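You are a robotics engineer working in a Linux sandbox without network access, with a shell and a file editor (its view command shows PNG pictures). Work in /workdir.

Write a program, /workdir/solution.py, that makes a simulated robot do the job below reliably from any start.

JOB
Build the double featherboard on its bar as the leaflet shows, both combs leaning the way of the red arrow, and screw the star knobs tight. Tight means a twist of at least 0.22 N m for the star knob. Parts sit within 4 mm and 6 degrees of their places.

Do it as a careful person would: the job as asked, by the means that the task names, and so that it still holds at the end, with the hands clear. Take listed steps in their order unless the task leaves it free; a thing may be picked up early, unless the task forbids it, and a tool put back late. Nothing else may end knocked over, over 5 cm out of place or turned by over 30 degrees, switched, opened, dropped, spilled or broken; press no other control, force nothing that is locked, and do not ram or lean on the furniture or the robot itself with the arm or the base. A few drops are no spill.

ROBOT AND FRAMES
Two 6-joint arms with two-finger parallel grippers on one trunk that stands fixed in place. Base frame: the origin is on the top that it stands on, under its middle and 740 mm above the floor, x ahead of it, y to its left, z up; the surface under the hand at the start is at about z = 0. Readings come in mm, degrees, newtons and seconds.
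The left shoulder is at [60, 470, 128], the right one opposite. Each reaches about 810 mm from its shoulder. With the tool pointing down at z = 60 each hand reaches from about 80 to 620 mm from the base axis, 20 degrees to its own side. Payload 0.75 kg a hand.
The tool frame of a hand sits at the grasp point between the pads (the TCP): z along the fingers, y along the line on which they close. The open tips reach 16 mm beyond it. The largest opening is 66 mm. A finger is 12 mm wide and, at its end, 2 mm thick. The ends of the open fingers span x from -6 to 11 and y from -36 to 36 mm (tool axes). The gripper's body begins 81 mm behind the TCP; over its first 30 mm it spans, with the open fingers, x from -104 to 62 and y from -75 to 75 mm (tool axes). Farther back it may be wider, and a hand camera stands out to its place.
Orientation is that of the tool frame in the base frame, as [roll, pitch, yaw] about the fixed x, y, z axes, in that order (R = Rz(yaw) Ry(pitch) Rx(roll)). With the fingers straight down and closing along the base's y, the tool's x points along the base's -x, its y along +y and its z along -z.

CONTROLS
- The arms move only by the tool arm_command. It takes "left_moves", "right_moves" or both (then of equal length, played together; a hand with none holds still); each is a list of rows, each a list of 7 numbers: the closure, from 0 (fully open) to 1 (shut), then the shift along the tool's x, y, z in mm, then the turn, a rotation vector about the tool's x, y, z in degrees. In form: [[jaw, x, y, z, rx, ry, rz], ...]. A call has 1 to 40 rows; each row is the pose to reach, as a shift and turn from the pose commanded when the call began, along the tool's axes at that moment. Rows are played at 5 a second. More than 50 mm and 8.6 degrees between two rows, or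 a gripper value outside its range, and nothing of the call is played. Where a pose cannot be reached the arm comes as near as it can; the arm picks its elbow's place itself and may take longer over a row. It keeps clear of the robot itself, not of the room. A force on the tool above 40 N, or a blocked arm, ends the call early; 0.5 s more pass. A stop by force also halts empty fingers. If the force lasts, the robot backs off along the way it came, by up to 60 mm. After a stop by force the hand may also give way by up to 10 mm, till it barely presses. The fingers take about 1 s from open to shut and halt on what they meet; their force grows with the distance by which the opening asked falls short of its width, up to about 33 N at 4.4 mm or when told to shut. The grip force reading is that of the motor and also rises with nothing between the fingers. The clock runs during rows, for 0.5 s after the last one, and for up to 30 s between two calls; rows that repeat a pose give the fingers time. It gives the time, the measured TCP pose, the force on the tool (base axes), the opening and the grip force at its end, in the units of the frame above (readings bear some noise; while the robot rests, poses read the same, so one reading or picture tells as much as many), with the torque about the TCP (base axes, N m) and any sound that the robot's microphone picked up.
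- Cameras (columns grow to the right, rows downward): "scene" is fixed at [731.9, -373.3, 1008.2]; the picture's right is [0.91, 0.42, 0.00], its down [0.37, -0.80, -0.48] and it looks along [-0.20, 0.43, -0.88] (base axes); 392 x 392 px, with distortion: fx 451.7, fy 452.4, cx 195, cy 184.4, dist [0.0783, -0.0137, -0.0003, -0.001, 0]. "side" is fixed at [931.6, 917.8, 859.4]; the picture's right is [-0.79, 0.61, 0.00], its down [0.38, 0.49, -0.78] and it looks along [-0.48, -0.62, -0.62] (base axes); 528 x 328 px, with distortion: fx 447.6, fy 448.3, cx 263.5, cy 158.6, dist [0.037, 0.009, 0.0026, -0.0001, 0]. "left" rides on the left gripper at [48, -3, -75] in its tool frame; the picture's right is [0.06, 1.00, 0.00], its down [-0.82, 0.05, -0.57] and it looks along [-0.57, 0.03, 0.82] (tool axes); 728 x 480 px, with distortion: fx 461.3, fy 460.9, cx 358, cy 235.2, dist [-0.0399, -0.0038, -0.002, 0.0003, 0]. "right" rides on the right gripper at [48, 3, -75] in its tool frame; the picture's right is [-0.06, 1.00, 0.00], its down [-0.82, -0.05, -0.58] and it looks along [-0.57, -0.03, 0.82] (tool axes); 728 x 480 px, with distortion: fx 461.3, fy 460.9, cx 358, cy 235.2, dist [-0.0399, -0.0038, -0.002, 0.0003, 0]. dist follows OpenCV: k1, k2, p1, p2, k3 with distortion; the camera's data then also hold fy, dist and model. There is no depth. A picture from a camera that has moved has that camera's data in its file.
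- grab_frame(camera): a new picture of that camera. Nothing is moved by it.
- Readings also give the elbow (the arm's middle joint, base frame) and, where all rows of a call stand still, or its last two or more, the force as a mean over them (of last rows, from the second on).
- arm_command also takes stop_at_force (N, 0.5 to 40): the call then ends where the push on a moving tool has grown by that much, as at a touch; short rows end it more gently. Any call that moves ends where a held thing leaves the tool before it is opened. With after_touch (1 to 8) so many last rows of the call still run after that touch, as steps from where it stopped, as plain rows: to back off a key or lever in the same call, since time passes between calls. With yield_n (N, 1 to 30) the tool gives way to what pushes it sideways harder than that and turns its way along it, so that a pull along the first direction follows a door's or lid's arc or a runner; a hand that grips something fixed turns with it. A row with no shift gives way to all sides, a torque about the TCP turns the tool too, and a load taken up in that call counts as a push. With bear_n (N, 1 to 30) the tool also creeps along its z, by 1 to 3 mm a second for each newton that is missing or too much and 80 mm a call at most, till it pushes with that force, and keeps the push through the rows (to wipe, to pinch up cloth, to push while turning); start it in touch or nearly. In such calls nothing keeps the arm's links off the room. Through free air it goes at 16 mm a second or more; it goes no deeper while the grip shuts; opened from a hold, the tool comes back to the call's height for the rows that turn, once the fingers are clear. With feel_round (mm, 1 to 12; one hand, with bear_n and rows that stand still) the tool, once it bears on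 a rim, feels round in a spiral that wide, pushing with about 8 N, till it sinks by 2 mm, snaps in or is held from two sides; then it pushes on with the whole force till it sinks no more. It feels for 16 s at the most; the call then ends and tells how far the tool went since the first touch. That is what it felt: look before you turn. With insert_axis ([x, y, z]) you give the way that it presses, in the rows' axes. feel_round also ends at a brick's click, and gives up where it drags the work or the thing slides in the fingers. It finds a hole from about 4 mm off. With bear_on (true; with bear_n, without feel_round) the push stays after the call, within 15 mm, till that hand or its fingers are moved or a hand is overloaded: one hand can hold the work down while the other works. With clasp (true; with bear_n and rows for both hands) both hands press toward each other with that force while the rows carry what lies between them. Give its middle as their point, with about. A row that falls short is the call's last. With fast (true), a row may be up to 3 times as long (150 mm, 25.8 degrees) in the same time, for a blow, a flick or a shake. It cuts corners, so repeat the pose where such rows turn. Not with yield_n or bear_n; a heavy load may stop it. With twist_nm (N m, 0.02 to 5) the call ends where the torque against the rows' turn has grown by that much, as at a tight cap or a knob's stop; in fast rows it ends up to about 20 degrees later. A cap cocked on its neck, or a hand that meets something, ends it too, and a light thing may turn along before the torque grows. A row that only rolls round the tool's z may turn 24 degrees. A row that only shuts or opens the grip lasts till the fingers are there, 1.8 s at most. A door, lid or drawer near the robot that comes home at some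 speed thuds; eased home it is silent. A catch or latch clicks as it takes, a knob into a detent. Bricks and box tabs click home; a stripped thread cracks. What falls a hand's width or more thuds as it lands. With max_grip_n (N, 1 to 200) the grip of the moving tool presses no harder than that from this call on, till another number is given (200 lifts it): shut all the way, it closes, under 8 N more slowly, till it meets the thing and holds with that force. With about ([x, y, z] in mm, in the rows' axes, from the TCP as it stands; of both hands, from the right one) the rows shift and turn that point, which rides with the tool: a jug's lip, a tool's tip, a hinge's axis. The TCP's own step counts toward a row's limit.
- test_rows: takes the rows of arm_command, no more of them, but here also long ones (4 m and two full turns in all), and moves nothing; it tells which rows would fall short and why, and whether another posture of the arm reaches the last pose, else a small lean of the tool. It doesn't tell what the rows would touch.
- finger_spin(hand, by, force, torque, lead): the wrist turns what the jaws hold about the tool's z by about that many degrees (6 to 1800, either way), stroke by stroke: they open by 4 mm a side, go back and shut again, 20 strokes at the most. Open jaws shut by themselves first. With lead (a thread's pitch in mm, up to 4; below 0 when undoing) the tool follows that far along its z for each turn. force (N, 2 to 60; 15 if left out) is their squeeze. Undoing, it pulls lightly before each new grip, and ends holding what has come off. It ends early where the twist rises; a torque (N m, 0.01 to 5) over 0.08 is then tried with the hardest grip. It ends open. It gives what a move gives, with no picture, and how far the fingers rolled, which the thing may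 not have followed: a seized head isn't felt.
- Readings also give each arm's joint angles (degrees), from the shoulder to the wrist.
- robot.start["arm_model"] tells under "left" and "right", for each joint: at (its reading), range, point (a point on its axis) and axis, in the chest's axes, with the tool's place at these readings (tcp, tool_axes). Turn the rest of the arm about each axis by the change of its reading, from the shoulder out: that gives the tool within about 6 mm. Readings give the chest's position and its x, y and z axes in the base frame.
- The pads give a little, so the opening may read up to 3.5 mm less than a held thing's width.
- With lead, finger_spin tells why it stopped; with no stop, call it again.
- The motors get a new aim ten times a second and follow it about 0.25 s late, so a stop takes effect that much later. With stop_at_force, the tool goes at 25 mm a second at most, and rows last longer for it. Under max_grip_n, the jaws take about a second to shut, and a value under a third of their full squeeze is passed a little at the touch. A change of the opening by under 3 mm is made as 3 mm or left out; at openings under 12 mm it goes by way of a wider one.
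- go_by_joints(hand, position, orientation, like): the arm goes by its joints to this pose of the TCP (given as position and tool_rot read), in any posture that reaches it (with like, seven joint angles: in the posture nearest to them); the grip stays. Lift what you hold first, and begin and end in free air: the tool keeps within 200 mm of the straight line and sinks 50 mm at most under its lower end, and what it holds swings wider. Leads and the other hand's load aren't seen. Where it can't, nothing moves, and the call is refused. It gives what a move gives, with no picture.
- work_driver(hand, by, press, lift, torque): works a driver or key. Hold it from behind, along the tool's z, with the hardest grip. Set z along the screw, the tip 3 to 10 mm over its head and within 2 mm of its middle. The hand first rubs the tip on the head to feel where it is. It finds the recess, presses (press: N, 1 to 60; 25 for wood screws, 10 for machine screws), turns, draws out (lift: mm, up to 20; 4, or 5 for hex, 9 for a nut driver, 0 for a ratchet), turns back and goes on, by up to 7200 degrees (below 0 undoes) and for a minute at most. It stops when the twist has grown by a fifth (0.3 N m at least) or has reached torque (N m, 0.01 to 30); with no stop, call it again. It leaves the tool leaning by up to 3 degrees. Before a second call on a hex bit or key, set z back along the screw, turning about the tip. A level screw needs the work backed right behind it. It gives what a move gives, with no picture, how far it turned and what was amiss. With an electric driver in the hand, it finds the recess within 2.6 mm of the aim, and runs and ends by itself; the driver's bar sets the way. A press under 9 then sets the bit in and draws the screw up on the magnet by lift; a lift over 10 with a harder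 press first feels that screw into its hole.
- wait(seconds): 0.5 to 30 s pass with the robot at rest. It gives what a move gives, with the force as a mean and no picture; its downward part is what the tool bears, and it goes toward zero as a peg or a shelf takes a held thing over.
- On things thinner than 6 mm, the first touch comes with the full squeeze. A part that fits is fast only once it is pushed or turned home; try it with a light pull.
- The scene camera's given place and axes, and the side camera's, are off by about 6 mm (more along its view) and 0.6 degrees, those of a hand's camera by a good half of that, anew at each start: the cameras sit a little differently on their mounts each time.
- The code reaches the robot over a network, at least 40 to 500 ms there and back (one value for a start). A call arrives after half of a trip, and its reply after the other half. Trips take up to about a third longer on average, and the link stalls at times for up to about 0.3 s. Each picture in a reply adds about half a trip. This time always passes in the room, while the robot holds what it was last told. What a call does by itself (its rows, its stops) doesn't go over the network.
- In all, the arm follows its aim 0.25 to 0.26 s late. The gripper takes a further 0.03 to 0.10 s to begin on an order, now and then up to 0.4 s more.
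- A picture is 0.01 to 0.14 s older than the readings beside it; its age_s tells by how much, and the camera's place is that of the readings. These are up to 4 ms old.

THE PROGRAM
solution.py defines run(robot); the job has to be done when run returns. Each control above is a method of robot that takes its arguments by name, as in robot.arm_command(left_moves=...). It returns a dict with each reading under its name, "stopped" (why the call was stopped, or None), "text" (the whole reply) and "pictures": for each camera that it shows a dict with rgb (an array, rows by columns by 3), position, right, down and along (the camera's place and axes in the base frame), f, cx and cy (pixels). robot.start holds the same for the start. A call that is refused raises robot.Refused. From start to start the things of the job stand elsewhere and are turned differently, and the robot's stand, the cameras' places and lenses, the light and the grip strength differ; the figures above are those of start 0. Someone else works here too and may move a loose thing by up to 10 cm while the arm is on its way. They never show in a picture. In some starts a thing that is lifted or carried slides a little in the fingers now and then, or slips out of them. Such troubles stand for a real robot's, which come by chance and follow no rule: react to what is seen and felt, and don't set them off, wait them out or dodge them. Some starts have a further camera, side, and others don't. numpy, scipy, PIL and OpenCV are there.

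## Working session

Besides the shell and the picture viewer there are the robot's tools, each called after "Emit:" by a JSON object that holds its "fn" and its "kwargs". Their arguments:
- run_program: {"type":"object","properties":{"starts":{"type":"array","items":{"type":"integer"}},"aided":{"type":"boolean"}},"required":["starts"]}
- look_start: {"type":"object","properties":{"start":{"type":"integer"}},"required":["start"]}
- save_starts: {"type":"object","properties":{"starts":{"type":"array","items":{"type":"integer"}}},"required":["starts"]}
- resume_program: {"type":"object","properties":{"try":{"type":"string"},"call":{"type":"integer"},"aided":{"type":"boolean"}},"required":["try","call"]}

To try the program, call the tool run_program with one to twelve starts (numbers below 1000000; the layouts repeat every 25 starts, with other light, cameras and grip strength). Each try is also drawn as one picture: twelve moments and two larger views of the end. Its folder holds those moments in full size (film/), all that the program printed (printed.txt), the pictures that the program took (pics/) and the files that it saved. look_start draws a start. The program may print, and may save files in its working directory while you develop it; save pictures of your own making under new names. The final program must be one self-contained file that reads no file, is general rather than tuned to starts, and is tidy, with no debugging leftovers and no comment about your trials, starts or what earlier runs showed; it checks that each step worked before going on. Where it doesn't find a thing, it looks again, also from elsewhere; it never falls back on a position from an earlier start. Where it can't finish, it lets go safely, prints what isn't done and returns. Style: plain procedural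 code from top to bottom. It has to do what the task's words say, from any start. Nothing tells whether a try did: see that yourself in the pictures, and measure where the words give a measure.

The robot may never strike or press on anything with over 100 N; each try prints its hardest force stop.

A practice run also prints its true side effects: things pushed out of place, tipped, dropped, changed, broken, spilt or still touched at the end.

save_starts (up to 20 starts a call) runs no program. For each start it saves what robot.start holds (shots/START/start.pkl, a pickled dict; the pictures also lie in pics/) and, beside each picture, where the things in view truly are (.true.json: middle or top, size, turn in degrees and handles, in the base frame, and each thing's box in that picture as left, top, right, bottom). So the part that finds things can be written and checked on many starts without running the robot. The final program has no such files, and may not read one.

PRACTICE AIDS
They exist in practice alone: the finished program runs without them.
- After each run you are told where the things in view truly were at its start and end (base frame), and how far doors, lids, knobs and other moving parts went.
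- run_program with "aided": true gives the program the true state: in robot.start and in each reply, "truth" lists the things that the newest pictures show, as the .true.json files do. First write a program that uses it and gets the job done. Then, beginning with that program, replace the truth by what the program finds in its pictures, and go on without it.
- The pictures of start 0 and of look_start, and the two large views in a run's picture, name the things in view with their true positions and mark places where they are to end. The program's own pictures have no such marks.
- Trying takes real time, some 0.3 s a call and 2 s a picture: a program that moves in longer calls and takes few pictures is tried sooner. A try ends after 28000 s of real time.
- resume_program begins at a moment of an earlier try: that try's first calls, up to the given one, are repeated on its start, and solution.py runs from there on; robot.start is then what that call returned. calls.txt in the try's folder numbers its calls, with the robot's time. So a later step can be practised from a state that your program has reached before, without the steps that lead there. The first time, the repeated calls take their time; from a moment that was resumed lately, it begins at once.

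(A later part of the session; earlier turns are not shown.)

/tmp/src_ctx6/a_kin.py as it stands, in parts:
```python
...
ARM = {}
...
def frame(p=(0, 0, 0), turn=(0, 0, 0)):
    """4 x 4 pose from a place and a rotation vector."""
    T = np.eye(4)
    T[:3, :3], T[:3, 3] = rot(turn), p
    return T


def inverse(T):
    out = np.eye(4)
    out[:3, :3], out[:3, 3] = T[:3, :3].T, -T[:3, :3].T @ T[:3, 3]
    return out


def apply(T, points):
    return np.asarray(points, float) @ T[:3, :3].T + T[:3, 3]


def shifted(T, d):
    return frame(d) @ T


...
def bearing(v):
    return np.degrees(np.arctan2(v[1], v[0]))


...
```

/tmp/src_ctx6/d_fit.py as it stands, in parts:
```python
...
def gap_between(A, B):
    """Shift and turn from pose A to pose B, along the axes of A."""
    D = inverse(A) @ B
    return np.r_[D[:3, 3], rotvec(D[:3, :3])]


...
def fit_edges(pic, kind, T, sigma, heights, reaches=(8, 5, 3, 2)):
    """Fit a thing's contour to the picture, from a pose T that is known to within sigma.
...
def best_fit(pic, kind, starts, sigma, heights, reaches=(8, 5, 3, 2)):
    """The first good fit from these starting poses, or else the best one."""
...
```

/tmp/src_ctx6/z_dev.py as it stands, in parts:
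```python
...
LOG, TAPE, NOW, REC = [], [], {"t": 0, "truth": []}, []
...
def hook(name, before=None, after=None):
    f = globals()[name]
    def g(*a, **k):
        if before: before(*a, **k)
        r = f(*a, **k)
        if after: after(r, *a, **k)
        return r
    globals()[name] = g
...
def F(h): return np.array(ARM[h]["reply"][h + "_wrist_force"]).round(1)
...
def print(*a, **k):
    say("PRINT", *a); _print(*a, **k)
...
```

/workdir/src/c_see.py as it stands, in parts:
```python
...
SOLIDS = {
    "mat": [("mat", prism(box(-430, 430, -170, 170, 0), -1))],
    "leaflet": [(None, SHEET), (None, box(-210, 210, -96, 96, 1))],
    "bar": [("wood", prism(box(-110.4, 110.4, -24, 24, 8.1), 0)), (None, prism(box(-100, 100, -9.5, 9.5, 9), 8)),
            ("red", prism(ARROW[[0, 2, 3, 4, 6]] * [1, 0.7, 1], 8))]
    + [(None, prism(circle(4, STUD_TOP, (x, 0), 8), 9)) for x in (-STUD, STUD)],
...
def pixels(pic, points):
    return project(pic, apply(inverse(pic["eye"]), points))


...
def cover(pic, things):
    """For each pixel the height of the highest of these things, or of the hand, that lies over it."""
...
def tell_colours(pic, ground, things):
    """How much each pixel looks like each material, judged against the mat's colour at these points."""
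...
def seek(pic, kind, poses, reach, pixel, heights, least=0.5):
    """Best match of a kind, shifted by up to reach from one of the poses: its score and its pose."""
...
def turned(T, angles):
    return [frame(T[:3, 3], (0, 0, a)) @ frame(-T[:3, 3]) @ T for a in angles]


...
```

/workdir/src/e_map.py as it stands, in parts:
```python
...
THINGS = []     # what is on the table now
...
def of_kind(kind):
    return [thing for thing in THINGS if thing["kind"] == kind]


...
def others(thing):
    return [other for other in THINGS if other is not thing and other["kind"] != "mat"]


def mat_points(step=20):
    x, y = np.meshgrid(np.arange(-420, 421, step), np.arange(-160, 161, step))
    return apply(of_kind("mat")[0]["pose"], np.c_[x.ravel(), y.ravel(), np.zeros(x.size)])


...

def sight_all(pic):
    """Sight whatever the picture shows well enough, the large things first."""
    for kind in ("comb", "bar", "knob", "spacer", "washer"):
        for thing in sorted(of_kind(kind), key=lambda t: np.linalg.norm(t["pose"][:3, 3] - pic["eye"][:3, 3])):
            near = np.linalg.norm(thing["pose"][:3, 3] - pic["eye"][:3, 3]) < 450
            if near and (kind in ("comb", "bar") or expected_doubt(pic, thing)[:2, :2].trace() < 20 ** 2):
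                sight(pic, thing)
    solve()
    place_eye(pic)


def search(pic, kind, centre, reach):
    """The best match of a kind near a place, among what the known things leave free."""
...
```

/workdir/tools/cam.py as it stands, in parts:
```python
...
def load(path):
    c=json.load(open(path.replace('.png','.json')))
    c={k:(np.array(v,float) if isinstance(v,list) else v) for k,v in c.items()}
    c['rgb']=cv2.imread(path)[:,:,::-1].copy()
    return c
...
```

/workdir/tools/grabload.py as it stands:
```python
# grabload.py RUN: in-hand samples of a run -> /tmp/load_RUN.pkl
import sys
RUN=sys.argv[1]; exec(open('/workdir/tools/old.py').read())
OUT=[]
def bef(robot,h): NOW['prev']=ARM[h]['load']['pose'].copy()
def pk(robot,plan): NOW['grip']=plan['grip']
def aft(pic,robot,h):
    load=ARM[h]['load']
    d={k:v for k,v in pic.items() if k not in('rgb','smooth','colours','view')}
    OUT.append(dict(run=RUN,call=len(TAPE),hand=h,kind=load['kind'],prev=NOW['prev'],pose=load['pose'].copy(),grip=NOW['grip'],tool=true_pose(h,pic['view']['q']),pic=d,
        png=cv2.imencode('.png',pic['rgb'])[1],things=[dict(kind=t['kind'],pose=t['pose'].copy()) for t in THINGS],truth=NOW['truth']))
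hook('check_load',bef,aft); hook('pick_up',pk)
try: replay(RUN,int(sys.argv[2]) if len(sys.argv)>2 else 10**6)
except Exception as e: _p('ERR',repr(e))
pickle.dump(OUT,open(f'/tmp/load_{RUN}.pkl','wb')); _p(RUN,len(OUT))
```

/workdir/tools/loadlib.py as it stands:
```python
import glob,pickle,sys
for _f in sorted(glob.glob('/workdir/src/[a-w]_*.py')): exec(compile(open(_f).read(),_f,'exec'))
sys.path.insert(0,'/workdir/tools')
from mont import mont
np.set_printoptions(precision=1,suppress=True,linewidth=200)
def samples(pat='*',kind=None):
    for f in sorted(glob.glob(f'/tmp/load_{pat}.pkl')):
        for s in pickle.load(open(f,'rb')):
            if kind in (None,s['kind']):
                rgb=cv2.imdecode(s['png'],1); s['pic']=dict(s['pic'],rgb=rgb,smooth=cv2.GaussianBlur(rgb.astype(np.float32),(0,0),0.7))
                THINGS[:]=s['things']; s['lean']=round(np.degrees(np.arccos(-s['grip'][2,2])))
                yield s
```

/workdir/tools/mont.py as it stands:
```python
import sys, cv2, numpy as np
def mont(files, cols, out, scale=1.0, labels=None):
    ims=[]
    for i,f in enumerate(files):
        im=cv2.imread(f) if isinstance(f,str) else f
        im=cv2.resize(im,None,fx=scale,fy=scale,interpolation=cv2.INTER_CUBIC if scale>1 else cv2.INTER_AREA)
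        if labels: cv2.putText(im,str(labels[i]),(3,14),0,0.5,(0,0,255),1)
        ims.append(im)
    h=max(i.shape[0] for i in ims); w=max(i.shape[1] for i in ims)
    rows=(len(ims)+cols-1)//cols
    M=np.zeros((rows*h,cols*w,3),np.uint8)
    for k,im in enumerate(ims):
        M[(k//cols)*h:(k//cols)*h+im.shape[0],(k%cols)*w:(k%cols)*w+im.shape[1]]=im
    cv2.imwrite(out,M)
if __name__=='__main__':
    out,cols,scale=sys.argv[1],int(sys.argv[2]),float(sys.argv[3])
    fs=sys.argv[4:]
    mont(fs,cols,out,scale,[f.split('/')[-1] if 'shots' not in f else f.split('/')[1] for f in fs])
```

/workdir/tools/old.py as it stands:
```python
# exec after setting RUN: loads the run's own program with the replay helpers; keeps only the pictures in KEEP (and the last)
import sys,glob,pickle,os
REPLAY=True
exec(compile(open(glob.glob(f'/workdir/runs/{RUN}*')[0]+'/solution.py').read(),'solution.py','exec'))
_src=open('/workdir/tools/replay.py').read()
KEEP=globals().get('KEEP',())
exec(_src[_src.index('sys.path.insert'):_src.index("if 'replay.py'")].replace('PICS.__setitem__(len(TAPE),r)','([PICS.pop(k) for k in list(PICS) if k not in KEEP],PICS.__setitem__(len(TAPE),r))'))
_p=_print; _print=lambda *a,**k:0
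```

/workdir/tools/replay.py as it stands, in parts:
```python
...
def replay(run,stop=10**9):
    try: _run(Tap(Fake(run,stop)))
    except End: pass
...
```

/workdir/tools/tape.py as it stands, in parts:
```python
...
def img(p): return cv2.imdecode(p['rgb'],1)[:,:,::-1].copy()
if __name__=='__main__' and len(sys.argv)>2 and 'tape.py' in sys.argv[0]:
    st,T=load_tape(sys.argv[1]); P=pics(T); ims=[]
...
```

```bash
cd /workdir; export OMP_NUM_THREADS=1; (for a in "034_start115 930" "034_start117 150" "034_start113 450"; do timeout 270 python3 tools/grabload.py $a; done) & (for a in "034_start123 140" "034_start122 760" "033_start106 130"; do timeout 270 python3 tools/grabload.py $a; done); wait
cat > /tmp/t8.py <<'E'
exec(open('/workdir/tools/loadlib.py').read())
import time
def new(s,prev):
    pic,tool,kind=s['pic'],s['tool'],s['kind']; hiding=[] if kind=='washer' else pic['fingers'][:2]
    pads=frame((0,0,9))
    slides=sorted([(x,z,t) for x in range(-9,10,3) for z in range(-6,7,3) for t in (0,-4,4,-8,8,-14,14,-24,24) if t==0 or abs(x)+abs(z)<=3],key=np.linalg.norm)
    starts=[tool@pads@frame((x,0,z),(0,t,0))@inverse(pads)@prev for x,z,t in slides]
    return best_fit(pic,kind,starts,[3,1,3,1,5,1.5],cover(dict(pic,fingers=hiding),of_kind('bar')))
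for pat in sys.argv[1:]:
  last=None
  for s in samples(pat):
    t0=time.time(); f=new(s,s['prev']); 
    if not f['share']: print(s['run'],s['call'],'none'); continue
    P=f['pose']; d=gap_between(s['tool']@s['pose'],P)
    tr=min([t for t in s['truth'] if t['name'].endswith({'comb':'featherboard'}.get(s['kind'],s['kind']))],key=lambda t:np.linalg.norm(t['centre']-P[:3,3]))
    if np.abs(d).max()>1 or f['share']<.7: print(s['run'],s['call'],s['kind'],s['lean'],'%.2f'%f['share'],d,'tilt %.1f true %d'%(np.degrees(np.arccos(P[2,2])),tr['tilt']),'%.1fs'%(time.time()-t0))
E
timeout 280 python3 /tmp/t8.py '034*' '033*'
```

```text
034_start123 5
034_start122 37
033_start106 4
034_start115 35
034_start117 5
034_start113 30
034_start115 279 comb 40 0.91 [ 0.   0.5 -1.6  0.3 -1.8 -0.5] tilt 3.5 true 4 0.1s
034_start115 898 knob 35 0.53 [ -9.3  -3.1   4.1 -11.8  36.5  -1.1] tilt 37.8 true 40 0.6s
034_start115 902 knob 35 0.65 [ -9.5  -3.1   4.3 -12.   37.3  -1.3] tilt 39.7 true 41 0.6s
034_start115 907 knob 35 0.65 [ -9.4  -3.1   4.4 -12.   37.2  -1.1] tilt 39.4 true 41 0.5s
034_start115 916 knob 35 0.65 [ -9.4  -3.1   4.3 -11.7  37.1  -0.7] tilt 39.6 true 41 0.6s
034_start117 109 comb 45 0.79 [ 7.5 -0.6  1.3 -1.3  3.   0.7] tilt 5.4 true 5 0.4s
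034_start117 114 comb 45 0.94 [-3.6 -0.3 -0.5 -1.6  1.3  0.3] tilt 3.9 true 4 0.1s
034_start123 120 comb 30 0.89 [-0.1 -0.7 -4.2 -1.  17.4  0.6] tilt 5.9 true 6 0.1s
034_start123 127 comb 30 0.68 [ 0.  0.  0.  0. -0. -0.] tilt 1.0 true 2 0.4s
033_start102 448 knob 45 0.88 [-0.8  0.   0.3 -0.3  0.9 -1.3] tilt 1.1 true 1 0.0s
033_start105 449 knob 53 0.87 [-0.2  0.1  0.1 -0.   0.5 -1.5] tilt 0.5 true 0 0.0s
033_start106 106 comb 25 0.66 [-0.  0.  0. -0.  0. -0.] tilt 0.7 true 0 0.4s
033_start107 406 knob 53 0.81 [-3.7  0.4  1.3  1.3 -2.3  0.4] tilt 0.9 true 2 0.0s
033_start107 411 knob 53 0.82 [-3.   0.4  0.5  0.8  1.2 -2.1] tilt 0.8 true 2 0.0s
033_start107 426 knob 53 0.75 [-2.6  0.4  0.5  0.7  1.2 -1.7] tilt 1.0 true 3 0.5s
033_start107 441 knob 53 0.75 [-2.3  0.5  0.3  1.5  1.5 -0.6] tilt 2.0 true 2 0.5s
033_start107 456 knob 53 0.83 [-2.2  0.3  0.8  0.7 -2.1 -0. ] tilt 1.1 true 2 0.0s
033_start107 467 knob 53 0.85 [-5.   0.3 13.2  1.2 -3.   0.6] tilt 1.1 true 1 0.0s
033_start108 474 knob 53 0.77 [ 0.4  0.4  0.1  1.3 -1.9  2.4] tilt 0.7 true 1 0.5s
033_start108 489 knob 53 0.75 [-2.8  0.4  1.   1.3 -1.8  1.2] tilt 0.8 true 1 0.5s
033_start108 504 knob 53 0.79 [-4.1 -0.5  0.9 -2.5  1.6  2.1] tilt 1.9 true 3 0.5s
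033_start108 514 knob 53 0.79 [-0.2  0.3 -0.5  0.4  1.7  0.4] tilt 1.7 true 0 0.5s
033_start110 369 knob 50 0.91 [-2.2  0.3  1.   0.3 -1.6 -0. ] tilt 1.0 true 1 0.0s
033_start110 373 knob 50 0.90 [-0.   0.1 -0.   0.  -0.2 -2.1] tilt 3.1 true 2 0.0s
033_start110 386 knob 50 0.90 [-0.4 -0.   0.1 -0.1  0.4 -1.3] tilt 0.7 true 0 0.0s
033_start110 630 knob 60 0.82 [ 0.1  0.1  0.  -0.2  0.1 -1.2] tilt 1.0 true 1 0.0s
033_start110 654 knob 60 0.67 [ 1.8 -0.1 -0.3 -0.7 -0.3  2.8] tilt 1.0 true 2 0.5s
033_start110 669 knob 60 0.70 [-0.1  0.1  0.1  0.6 -0.5  2. ] tilt 0.9 true 3 0.5s
033_start110 699 knob 60 0.75 [ 3.4  0.1 -1.7  0.8  6.8  0.8] tilt 6.7 true 3 0.5s
033_start110 709 knob 60 0.74 [ 1.9  0.3 -0.   0.2 -0.6  1.2] tilt 1.7 true 1 0.5s
```

```bash
cd /workdir; cat > tools/grabpics.py <<'E'
# grabpics.py RUN FROM TO: hand pictures (with camera poses, map and truth) of a run -> /tmp/pics_RUN.pkl
import sys
RUN=sys.argv[1]; exec(open('/workdir/tools/old.py').read())
OUT=[]
def aft(r,pic):
    if len(TAPE)<int(sys.argv[2]): return
    d={k:v for k,v in pic.items() if k not in('rgb','smooth','colours','view')}
    OUT.append(dict(run=RUN,call=len(TAPE),hand=pic['view']['hand'],load=bool(ARM[pic['view']['hand']]['load']),pic=d,png=cv2.imencode('.png',pic['rgb'])[1],things=[dict(kind=t['kind'],pose=t['pose'].copy(),**({'place':1} if 'place' in t else {})) for t in THINGS],truth=NOW['truth']))
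hook('sight_all',after=aft)
try: replay(RUN,int(sys.argv[3]))
except Exception as e: _p('ERR',repr(e))
pickle.dump(OUT,open(f'/tmp/pics_{RUN}.pkl','wb')); _p(RUN,len(OUT))
E
export OMP_NUM_THREADS=1; timeout 400 python3 tools/grabpics.py 034_start115 684 1110
cat > /tmp/f0.py <<'E'
exec(open('/workdir/tools/loadlib.py').read())
def fallen(pat,kind='knob'):
    for f in sorted(glob.glob(f'/tmp/pics_{pat}.pkl')):
        for s in pickle.load(open(f,'rb')):
            if s['load']: continue
            bar=[t for t in s['things'] if t['kind']=='bar'][0]['pose']
            for t in s['truth']:
                if t['name'].endswith(kind) and t['centre'][2]<35:
                    rgb=cv2.imdecode(s['png'],1); pic=dict(s['pic'],rgb=rgb,smooth=cv2.GaussianBlur(rgb.astype(np.float32),(0,0),0.7))
                    p=np.array(t['centre'])+SHIFT; at=pixels(pic,p); far=np.linalg.norm(p-pic['eye'][:3,3])
                    if 60<at[0]<668 and 60<at[1]<420 and far<380:
                        THINGS[:]=[o for o in s['things'] if o['kind']!='blot' and not(o['kind']==kind and 'place' not in o and np.linalg.norm(o['pose'][:3,3]-p)<45)]
                        tell_colours(pic,mat_points(),others(None))
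                        yield s,pic,t,p,at,far
SHIFT=np.array([-11.5,0,0])
if __name__=='__main__' and 'f0' in sys.argv[0]:
    ims=[];seen=[]
    for s,pic,t,p,at,far in fallen('034_start115'):
        if any(np.linalg.norm(pic['eye'][:3,3]-e)<15 and k==t['tilt'] for e,k in seen): continue
        seen.append((pic['eye'][:3,3],t['tilt'])); r=int(36*461/far)
        im=cv2.resize(cv2.getRectSubPix(pic['rgb'][:,:,::-1].copy(),(2*r,2*r),tuple(at)),(200,200),interpolation=cv2.INTER_CUBIC)
        cv2.putText(im,'%d t%d d%d'%(s['call'],t['tilt'],far),(2,12),0,.45,(0,255,255)); ims.append(im)
    ims+=[ims[0]*0]*(-len(ims)%6)
    cv2.imwrite('/workdir/view/f0.png',np.vstack([np.hstack(ims[k:k+6]) for k in range(0,len(ims),6)]))
E
timeout 100 python3 /tmp/f0.py
```

```text
034_start115 86
```

View /workdir/view/f0.png

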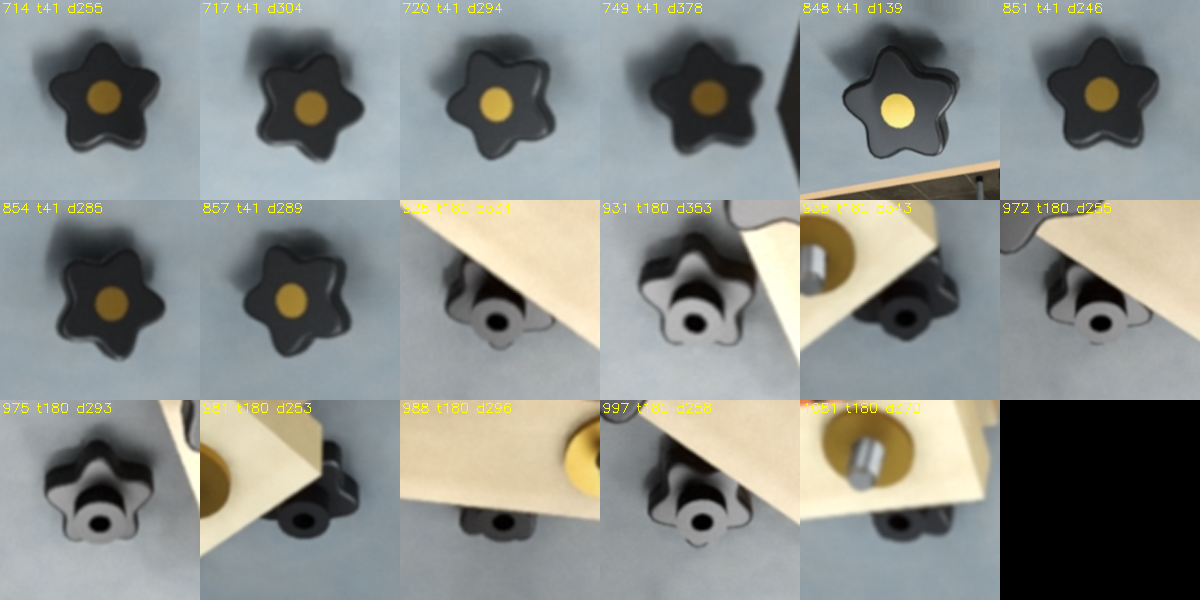

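```bash
cd /workdir; cat > /tmp/f1.py <<'E'
exec(open('/tmp/f0.py').read().split("if __name__")[0])
import time
PIXEL={"knob":1.5,"spacer":1.25}
TILTS={"knob":(0,-41,50,-90,90,180),"spacer":(0,90)}
def resting(kind,tilt):
    T=frame(turn=(tilt,0,0)); points=apply(T,np.vstack([solid for _,solid in SOLIDS[kind]]))
    return shifted(T,[0,-points[:,1].mean(),-points[:,2].min()])
seen=[]
for s,pic,t,p,at,far in fallen(sys.argv[1]):
    if any(np.linalg.norm(pic['eye'][:3,3]-e)<15 and k==t['tilt'] for e,k in seen): continue
    seen.append((pic['eye'][:3,3],t['tilt'])); t0=time.time(); kind='knob'
    heights=cover(pic,others(None)); sc,B=seek(pic,kind,turned(frame((p[0]+9,p[1]-7,9)),range(0,72,12)),60,1.5,heights,.35)
    o='%d t%d d%d s%.2f |'%(s['call'],t['tilt'],far,sc); F=[]
    for tilt in TILTS[kind]:
        angles=range(0,360,20) if tilt%180 else range(0,72,12)
        M=[seek(pic,kind,[A],12,1.5,heights,.35) for A in turned(frame(B[:3,3])@resting(kind,tilt),angles)]
        M=[seek(pic,kind,[frame(B[:3,3],(0,0,a))@resting(kind,tilt)],12,1.5,heights,.35) for a in angles]
        fits=[fit_edges(pic,kind,A,[2,2,2,4,4,4],heights) for _,A in M]
        k=max(range(len(fits)),key=lambda k:fits[k]['share'] if fits[k] else 0); f=fits[k]
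        if f: o+=' %d: %.2f/%d c%.2f'%(tilt,f['share'],f['hits'],M[k][0]); F.append(f)
    if F: P=max(F,key=lambda f:f['share'])['pose']; print(o,'|',apply(P,(0,0,11))-p,'tilt %.0f az %.0f'%(np.degrees(np.arccos(P[2,2])),bearing(P[:3,2])),'%.1fs'%(time.time()-t0))
E
OMP_NUM_THREADS=1 timeout 300 python3 /tmp/f1.py 034_start115; python3 - <<'E'
import re,glob,numpy as np
S=[]
for f in glob.glob('/workdir/runs/034*/log.txt'):
    first=False
    for l in open(f):
        if 'PLAN knob' in l: first=True
        elif first and ' look ' in l:
            m=re.search(r'kn (?:f\S+ )?(?:c\+ )?f(\S+) u',l); first=False
            S.append(float(m[1]) if m else 0)
print(sorted(S))
E
```

```text
714 t41 d255 s0.69 | 0: 0.65/52 c0.68 -41: 0.93/72 c0.61 50: 0.91/70 c0.60 -90: 0.53/29 c0.53 90: 0.45/31 c0.49 180: 0.82/45 c0.54 | [ 3.6  1.2 -2.9] tilt 39 az 173 1.2s
717 t41 d304 s0.57 | 0: 0.74/56 c0.50 -41: 0.88/67 c0.55 50: 0.86/66 c0.41 -90: 0.63/49 c0.42 90: 0.74/38 c0.50 180: 0.70/36 c0.46 | [ 5.   2.7 -3. ] tilt 40 az 174 1.2s
720 t41 d294 s0.63 | 0: 0.78/61 c0.60 -41: 0.89/67 c0.58 50: 0.88/68 c0.55 -90: 0.56/45 c0.43 90: 0.61/30 c0.53 180: 0.47/25 c0.49 | [ 2.9  1.  -1.1] tilt 39 az 173 1.2s
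749 t41 d378 s0.63 | 0: 0.60/40 c0.56 -41: 0.50/34 c0.57 50: 0.50/36 c0.53 -90: 0.68/41 c0.22 90: 0.71/41 c0.21 180: 0.65/33 c0.52 | [3.4 3.5 1.3] tilt 53 az -173 1.2s
848 t41 d139 s0.57 | 0: 0.29/23 c0.50 -41: 0.83/63 c0.50 50: 0.28/22 c0.49 -90: 0.38/29 c0.42 90: 0.34/17 c0.49 180: 0.30/16 c0.42 | [1.6 1.6 0.3] tilt 41 az 172 1.2s
851 t41 d246 s0.72 | 0: 0.62/47 c0.65 -41: 0.91/70 c0.64 50: 0.89/72 c0.63 -90: 0.61/47 c0.42 90: 0.49/25 c0.47 180: 0.83/44 c0.58 | [ 2.3  1.1 -2.7] tilt 40 az 172 1.1s
854 t41 d285 s0.58 | 0: 0.81/65 c0.52 -41: 0.91/70 c0.55 50: 0.92/68 c0.53 -90: 0.64/33 c0.50 90: 0.71/37 c0.47 180: 0.73/38 c0.49 | [ 3.9  3.1 -3.2] tilt 41 az 179 1.1s
857 t41 d289 s0.65 | 0: 0.52/40 c0.62 -41: 0.90/68 c0.58 50: 0.88/69 c0.57 -90: 0.41/33 c0.42 90: 0.51/26 c0.53 180: 0.39/19 c0.50 | [ 1.9  0.5 -2.1] tilt 40 az 173 1.1s
928 t180 d334 s0.31 | 0: 0.53/19 c0.31 -41: 0.59/28 c0.54 50: 0.63/13 c0.27 -90: 0.76/22 c0.55 90: 0.77/21 c0.53 180: 0.75/22 c0.53 | [-9.6 -5.6  6.7] tilt 98 az 28 1.1s
931 t180 d353 s0.24 | 0: 0.46/29 c0.22 -41: 0.52/34 c0.42 50: 0.50/34 c0.42 -90: 0.52/27 c0.42 90: 0.63/31 c0.45 180: 0.54/20 c0.43 | [-10.4 -18.1   6.6] tilt 84 az 77 1.2s
938 t180 d343 s0.35 | 0: 0.58/26 c0.32 -41: 0.69/33 c0.71 50: 0.65/21 c0.81 -90: 0.66/16 c0.74 90: 0.81/19 c0.84 180: 0.82/18 c0.84 | [-0.4  2.1  1.6] tilt 178 az -142 1.2s
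972 t180 d255 s0.21 | 0: 0.49/22 c0.18 -41: 0.63/13 c0.45 50: 0.53/15 c0.48 -90: 0.58/18 c0.48 90: 0.61/7 c0.24 180: 0.53/13 c0.49 | [-10.5 -17.2   4. ] tilt 52 az -140 1.2s
975 t180 d293 s0.20 | 0: 0.51/39 c0.20 -41: 0.54/41 c0.50 50: 0.52/43 c0.43 -90: 0.50/41 c0.40 90: 0.56/46 c0.39 180: 0.55/29 c0.46 | [-10.3  -9.9   4.1] tilt 88 az -16 1.1s
981 t180 d253 s0.41 | 0: 0.62/14 c0.35 -41: 0.61/21 c0.79 50: 0.68/19 c0.78 -90: 0.62/13 c0.74 90: 0.75/27 c0.66 180: 0.68/23 c0.79 | [-3.2  4.1  4.2] tilt 91 az 142 1.1s
988 t180 d296 s0.37 | 0: 0.61/10 c0.37 -41: 0.70/9 c0.57 50: 0.68/11 c0.54 -90: 0.61/14 c0.45 90: 0.75/9 c0.56 180: 0.69/12 c0.59 | [-9.8 -0.9  1.9] tilt 100 az 48 1.1s
997 t180 d258 s0.26 | 0: 0.39/13 c0.24 -41: 0.55/23 c0.41 50: 0.48/16 c0.38 -90: 0.53/19 c0.20 90: 0.56/23 c0.15 180: 0.44/12 c0.37 | [-14.5 -19.3   5.2] tilt 94 az -60 1.1s
1081 t180 d370 s0.40 | 0: 0.69/13 c0.31 -41: 0.77/13 c0.53 50: 0.77/10 c0.51 -90: 0.75/13 c0.57 90: 0.78/10 c0.55 180: 0.72/14 c0.59 | [-11.    6.7   3.2] tilt 94 az -51 1.1s
[0, 0, 0, 0.84, 0.85, 0.85, 0.86, 0.87, 0.87, 0.87, 0.87, 0.87, 0.88, 0.88, 0.89, 0.89, 0.89, 0.9, 0.9, 0.91, 0.91, 0.91, 0.92, 0.92, 0.93]
```

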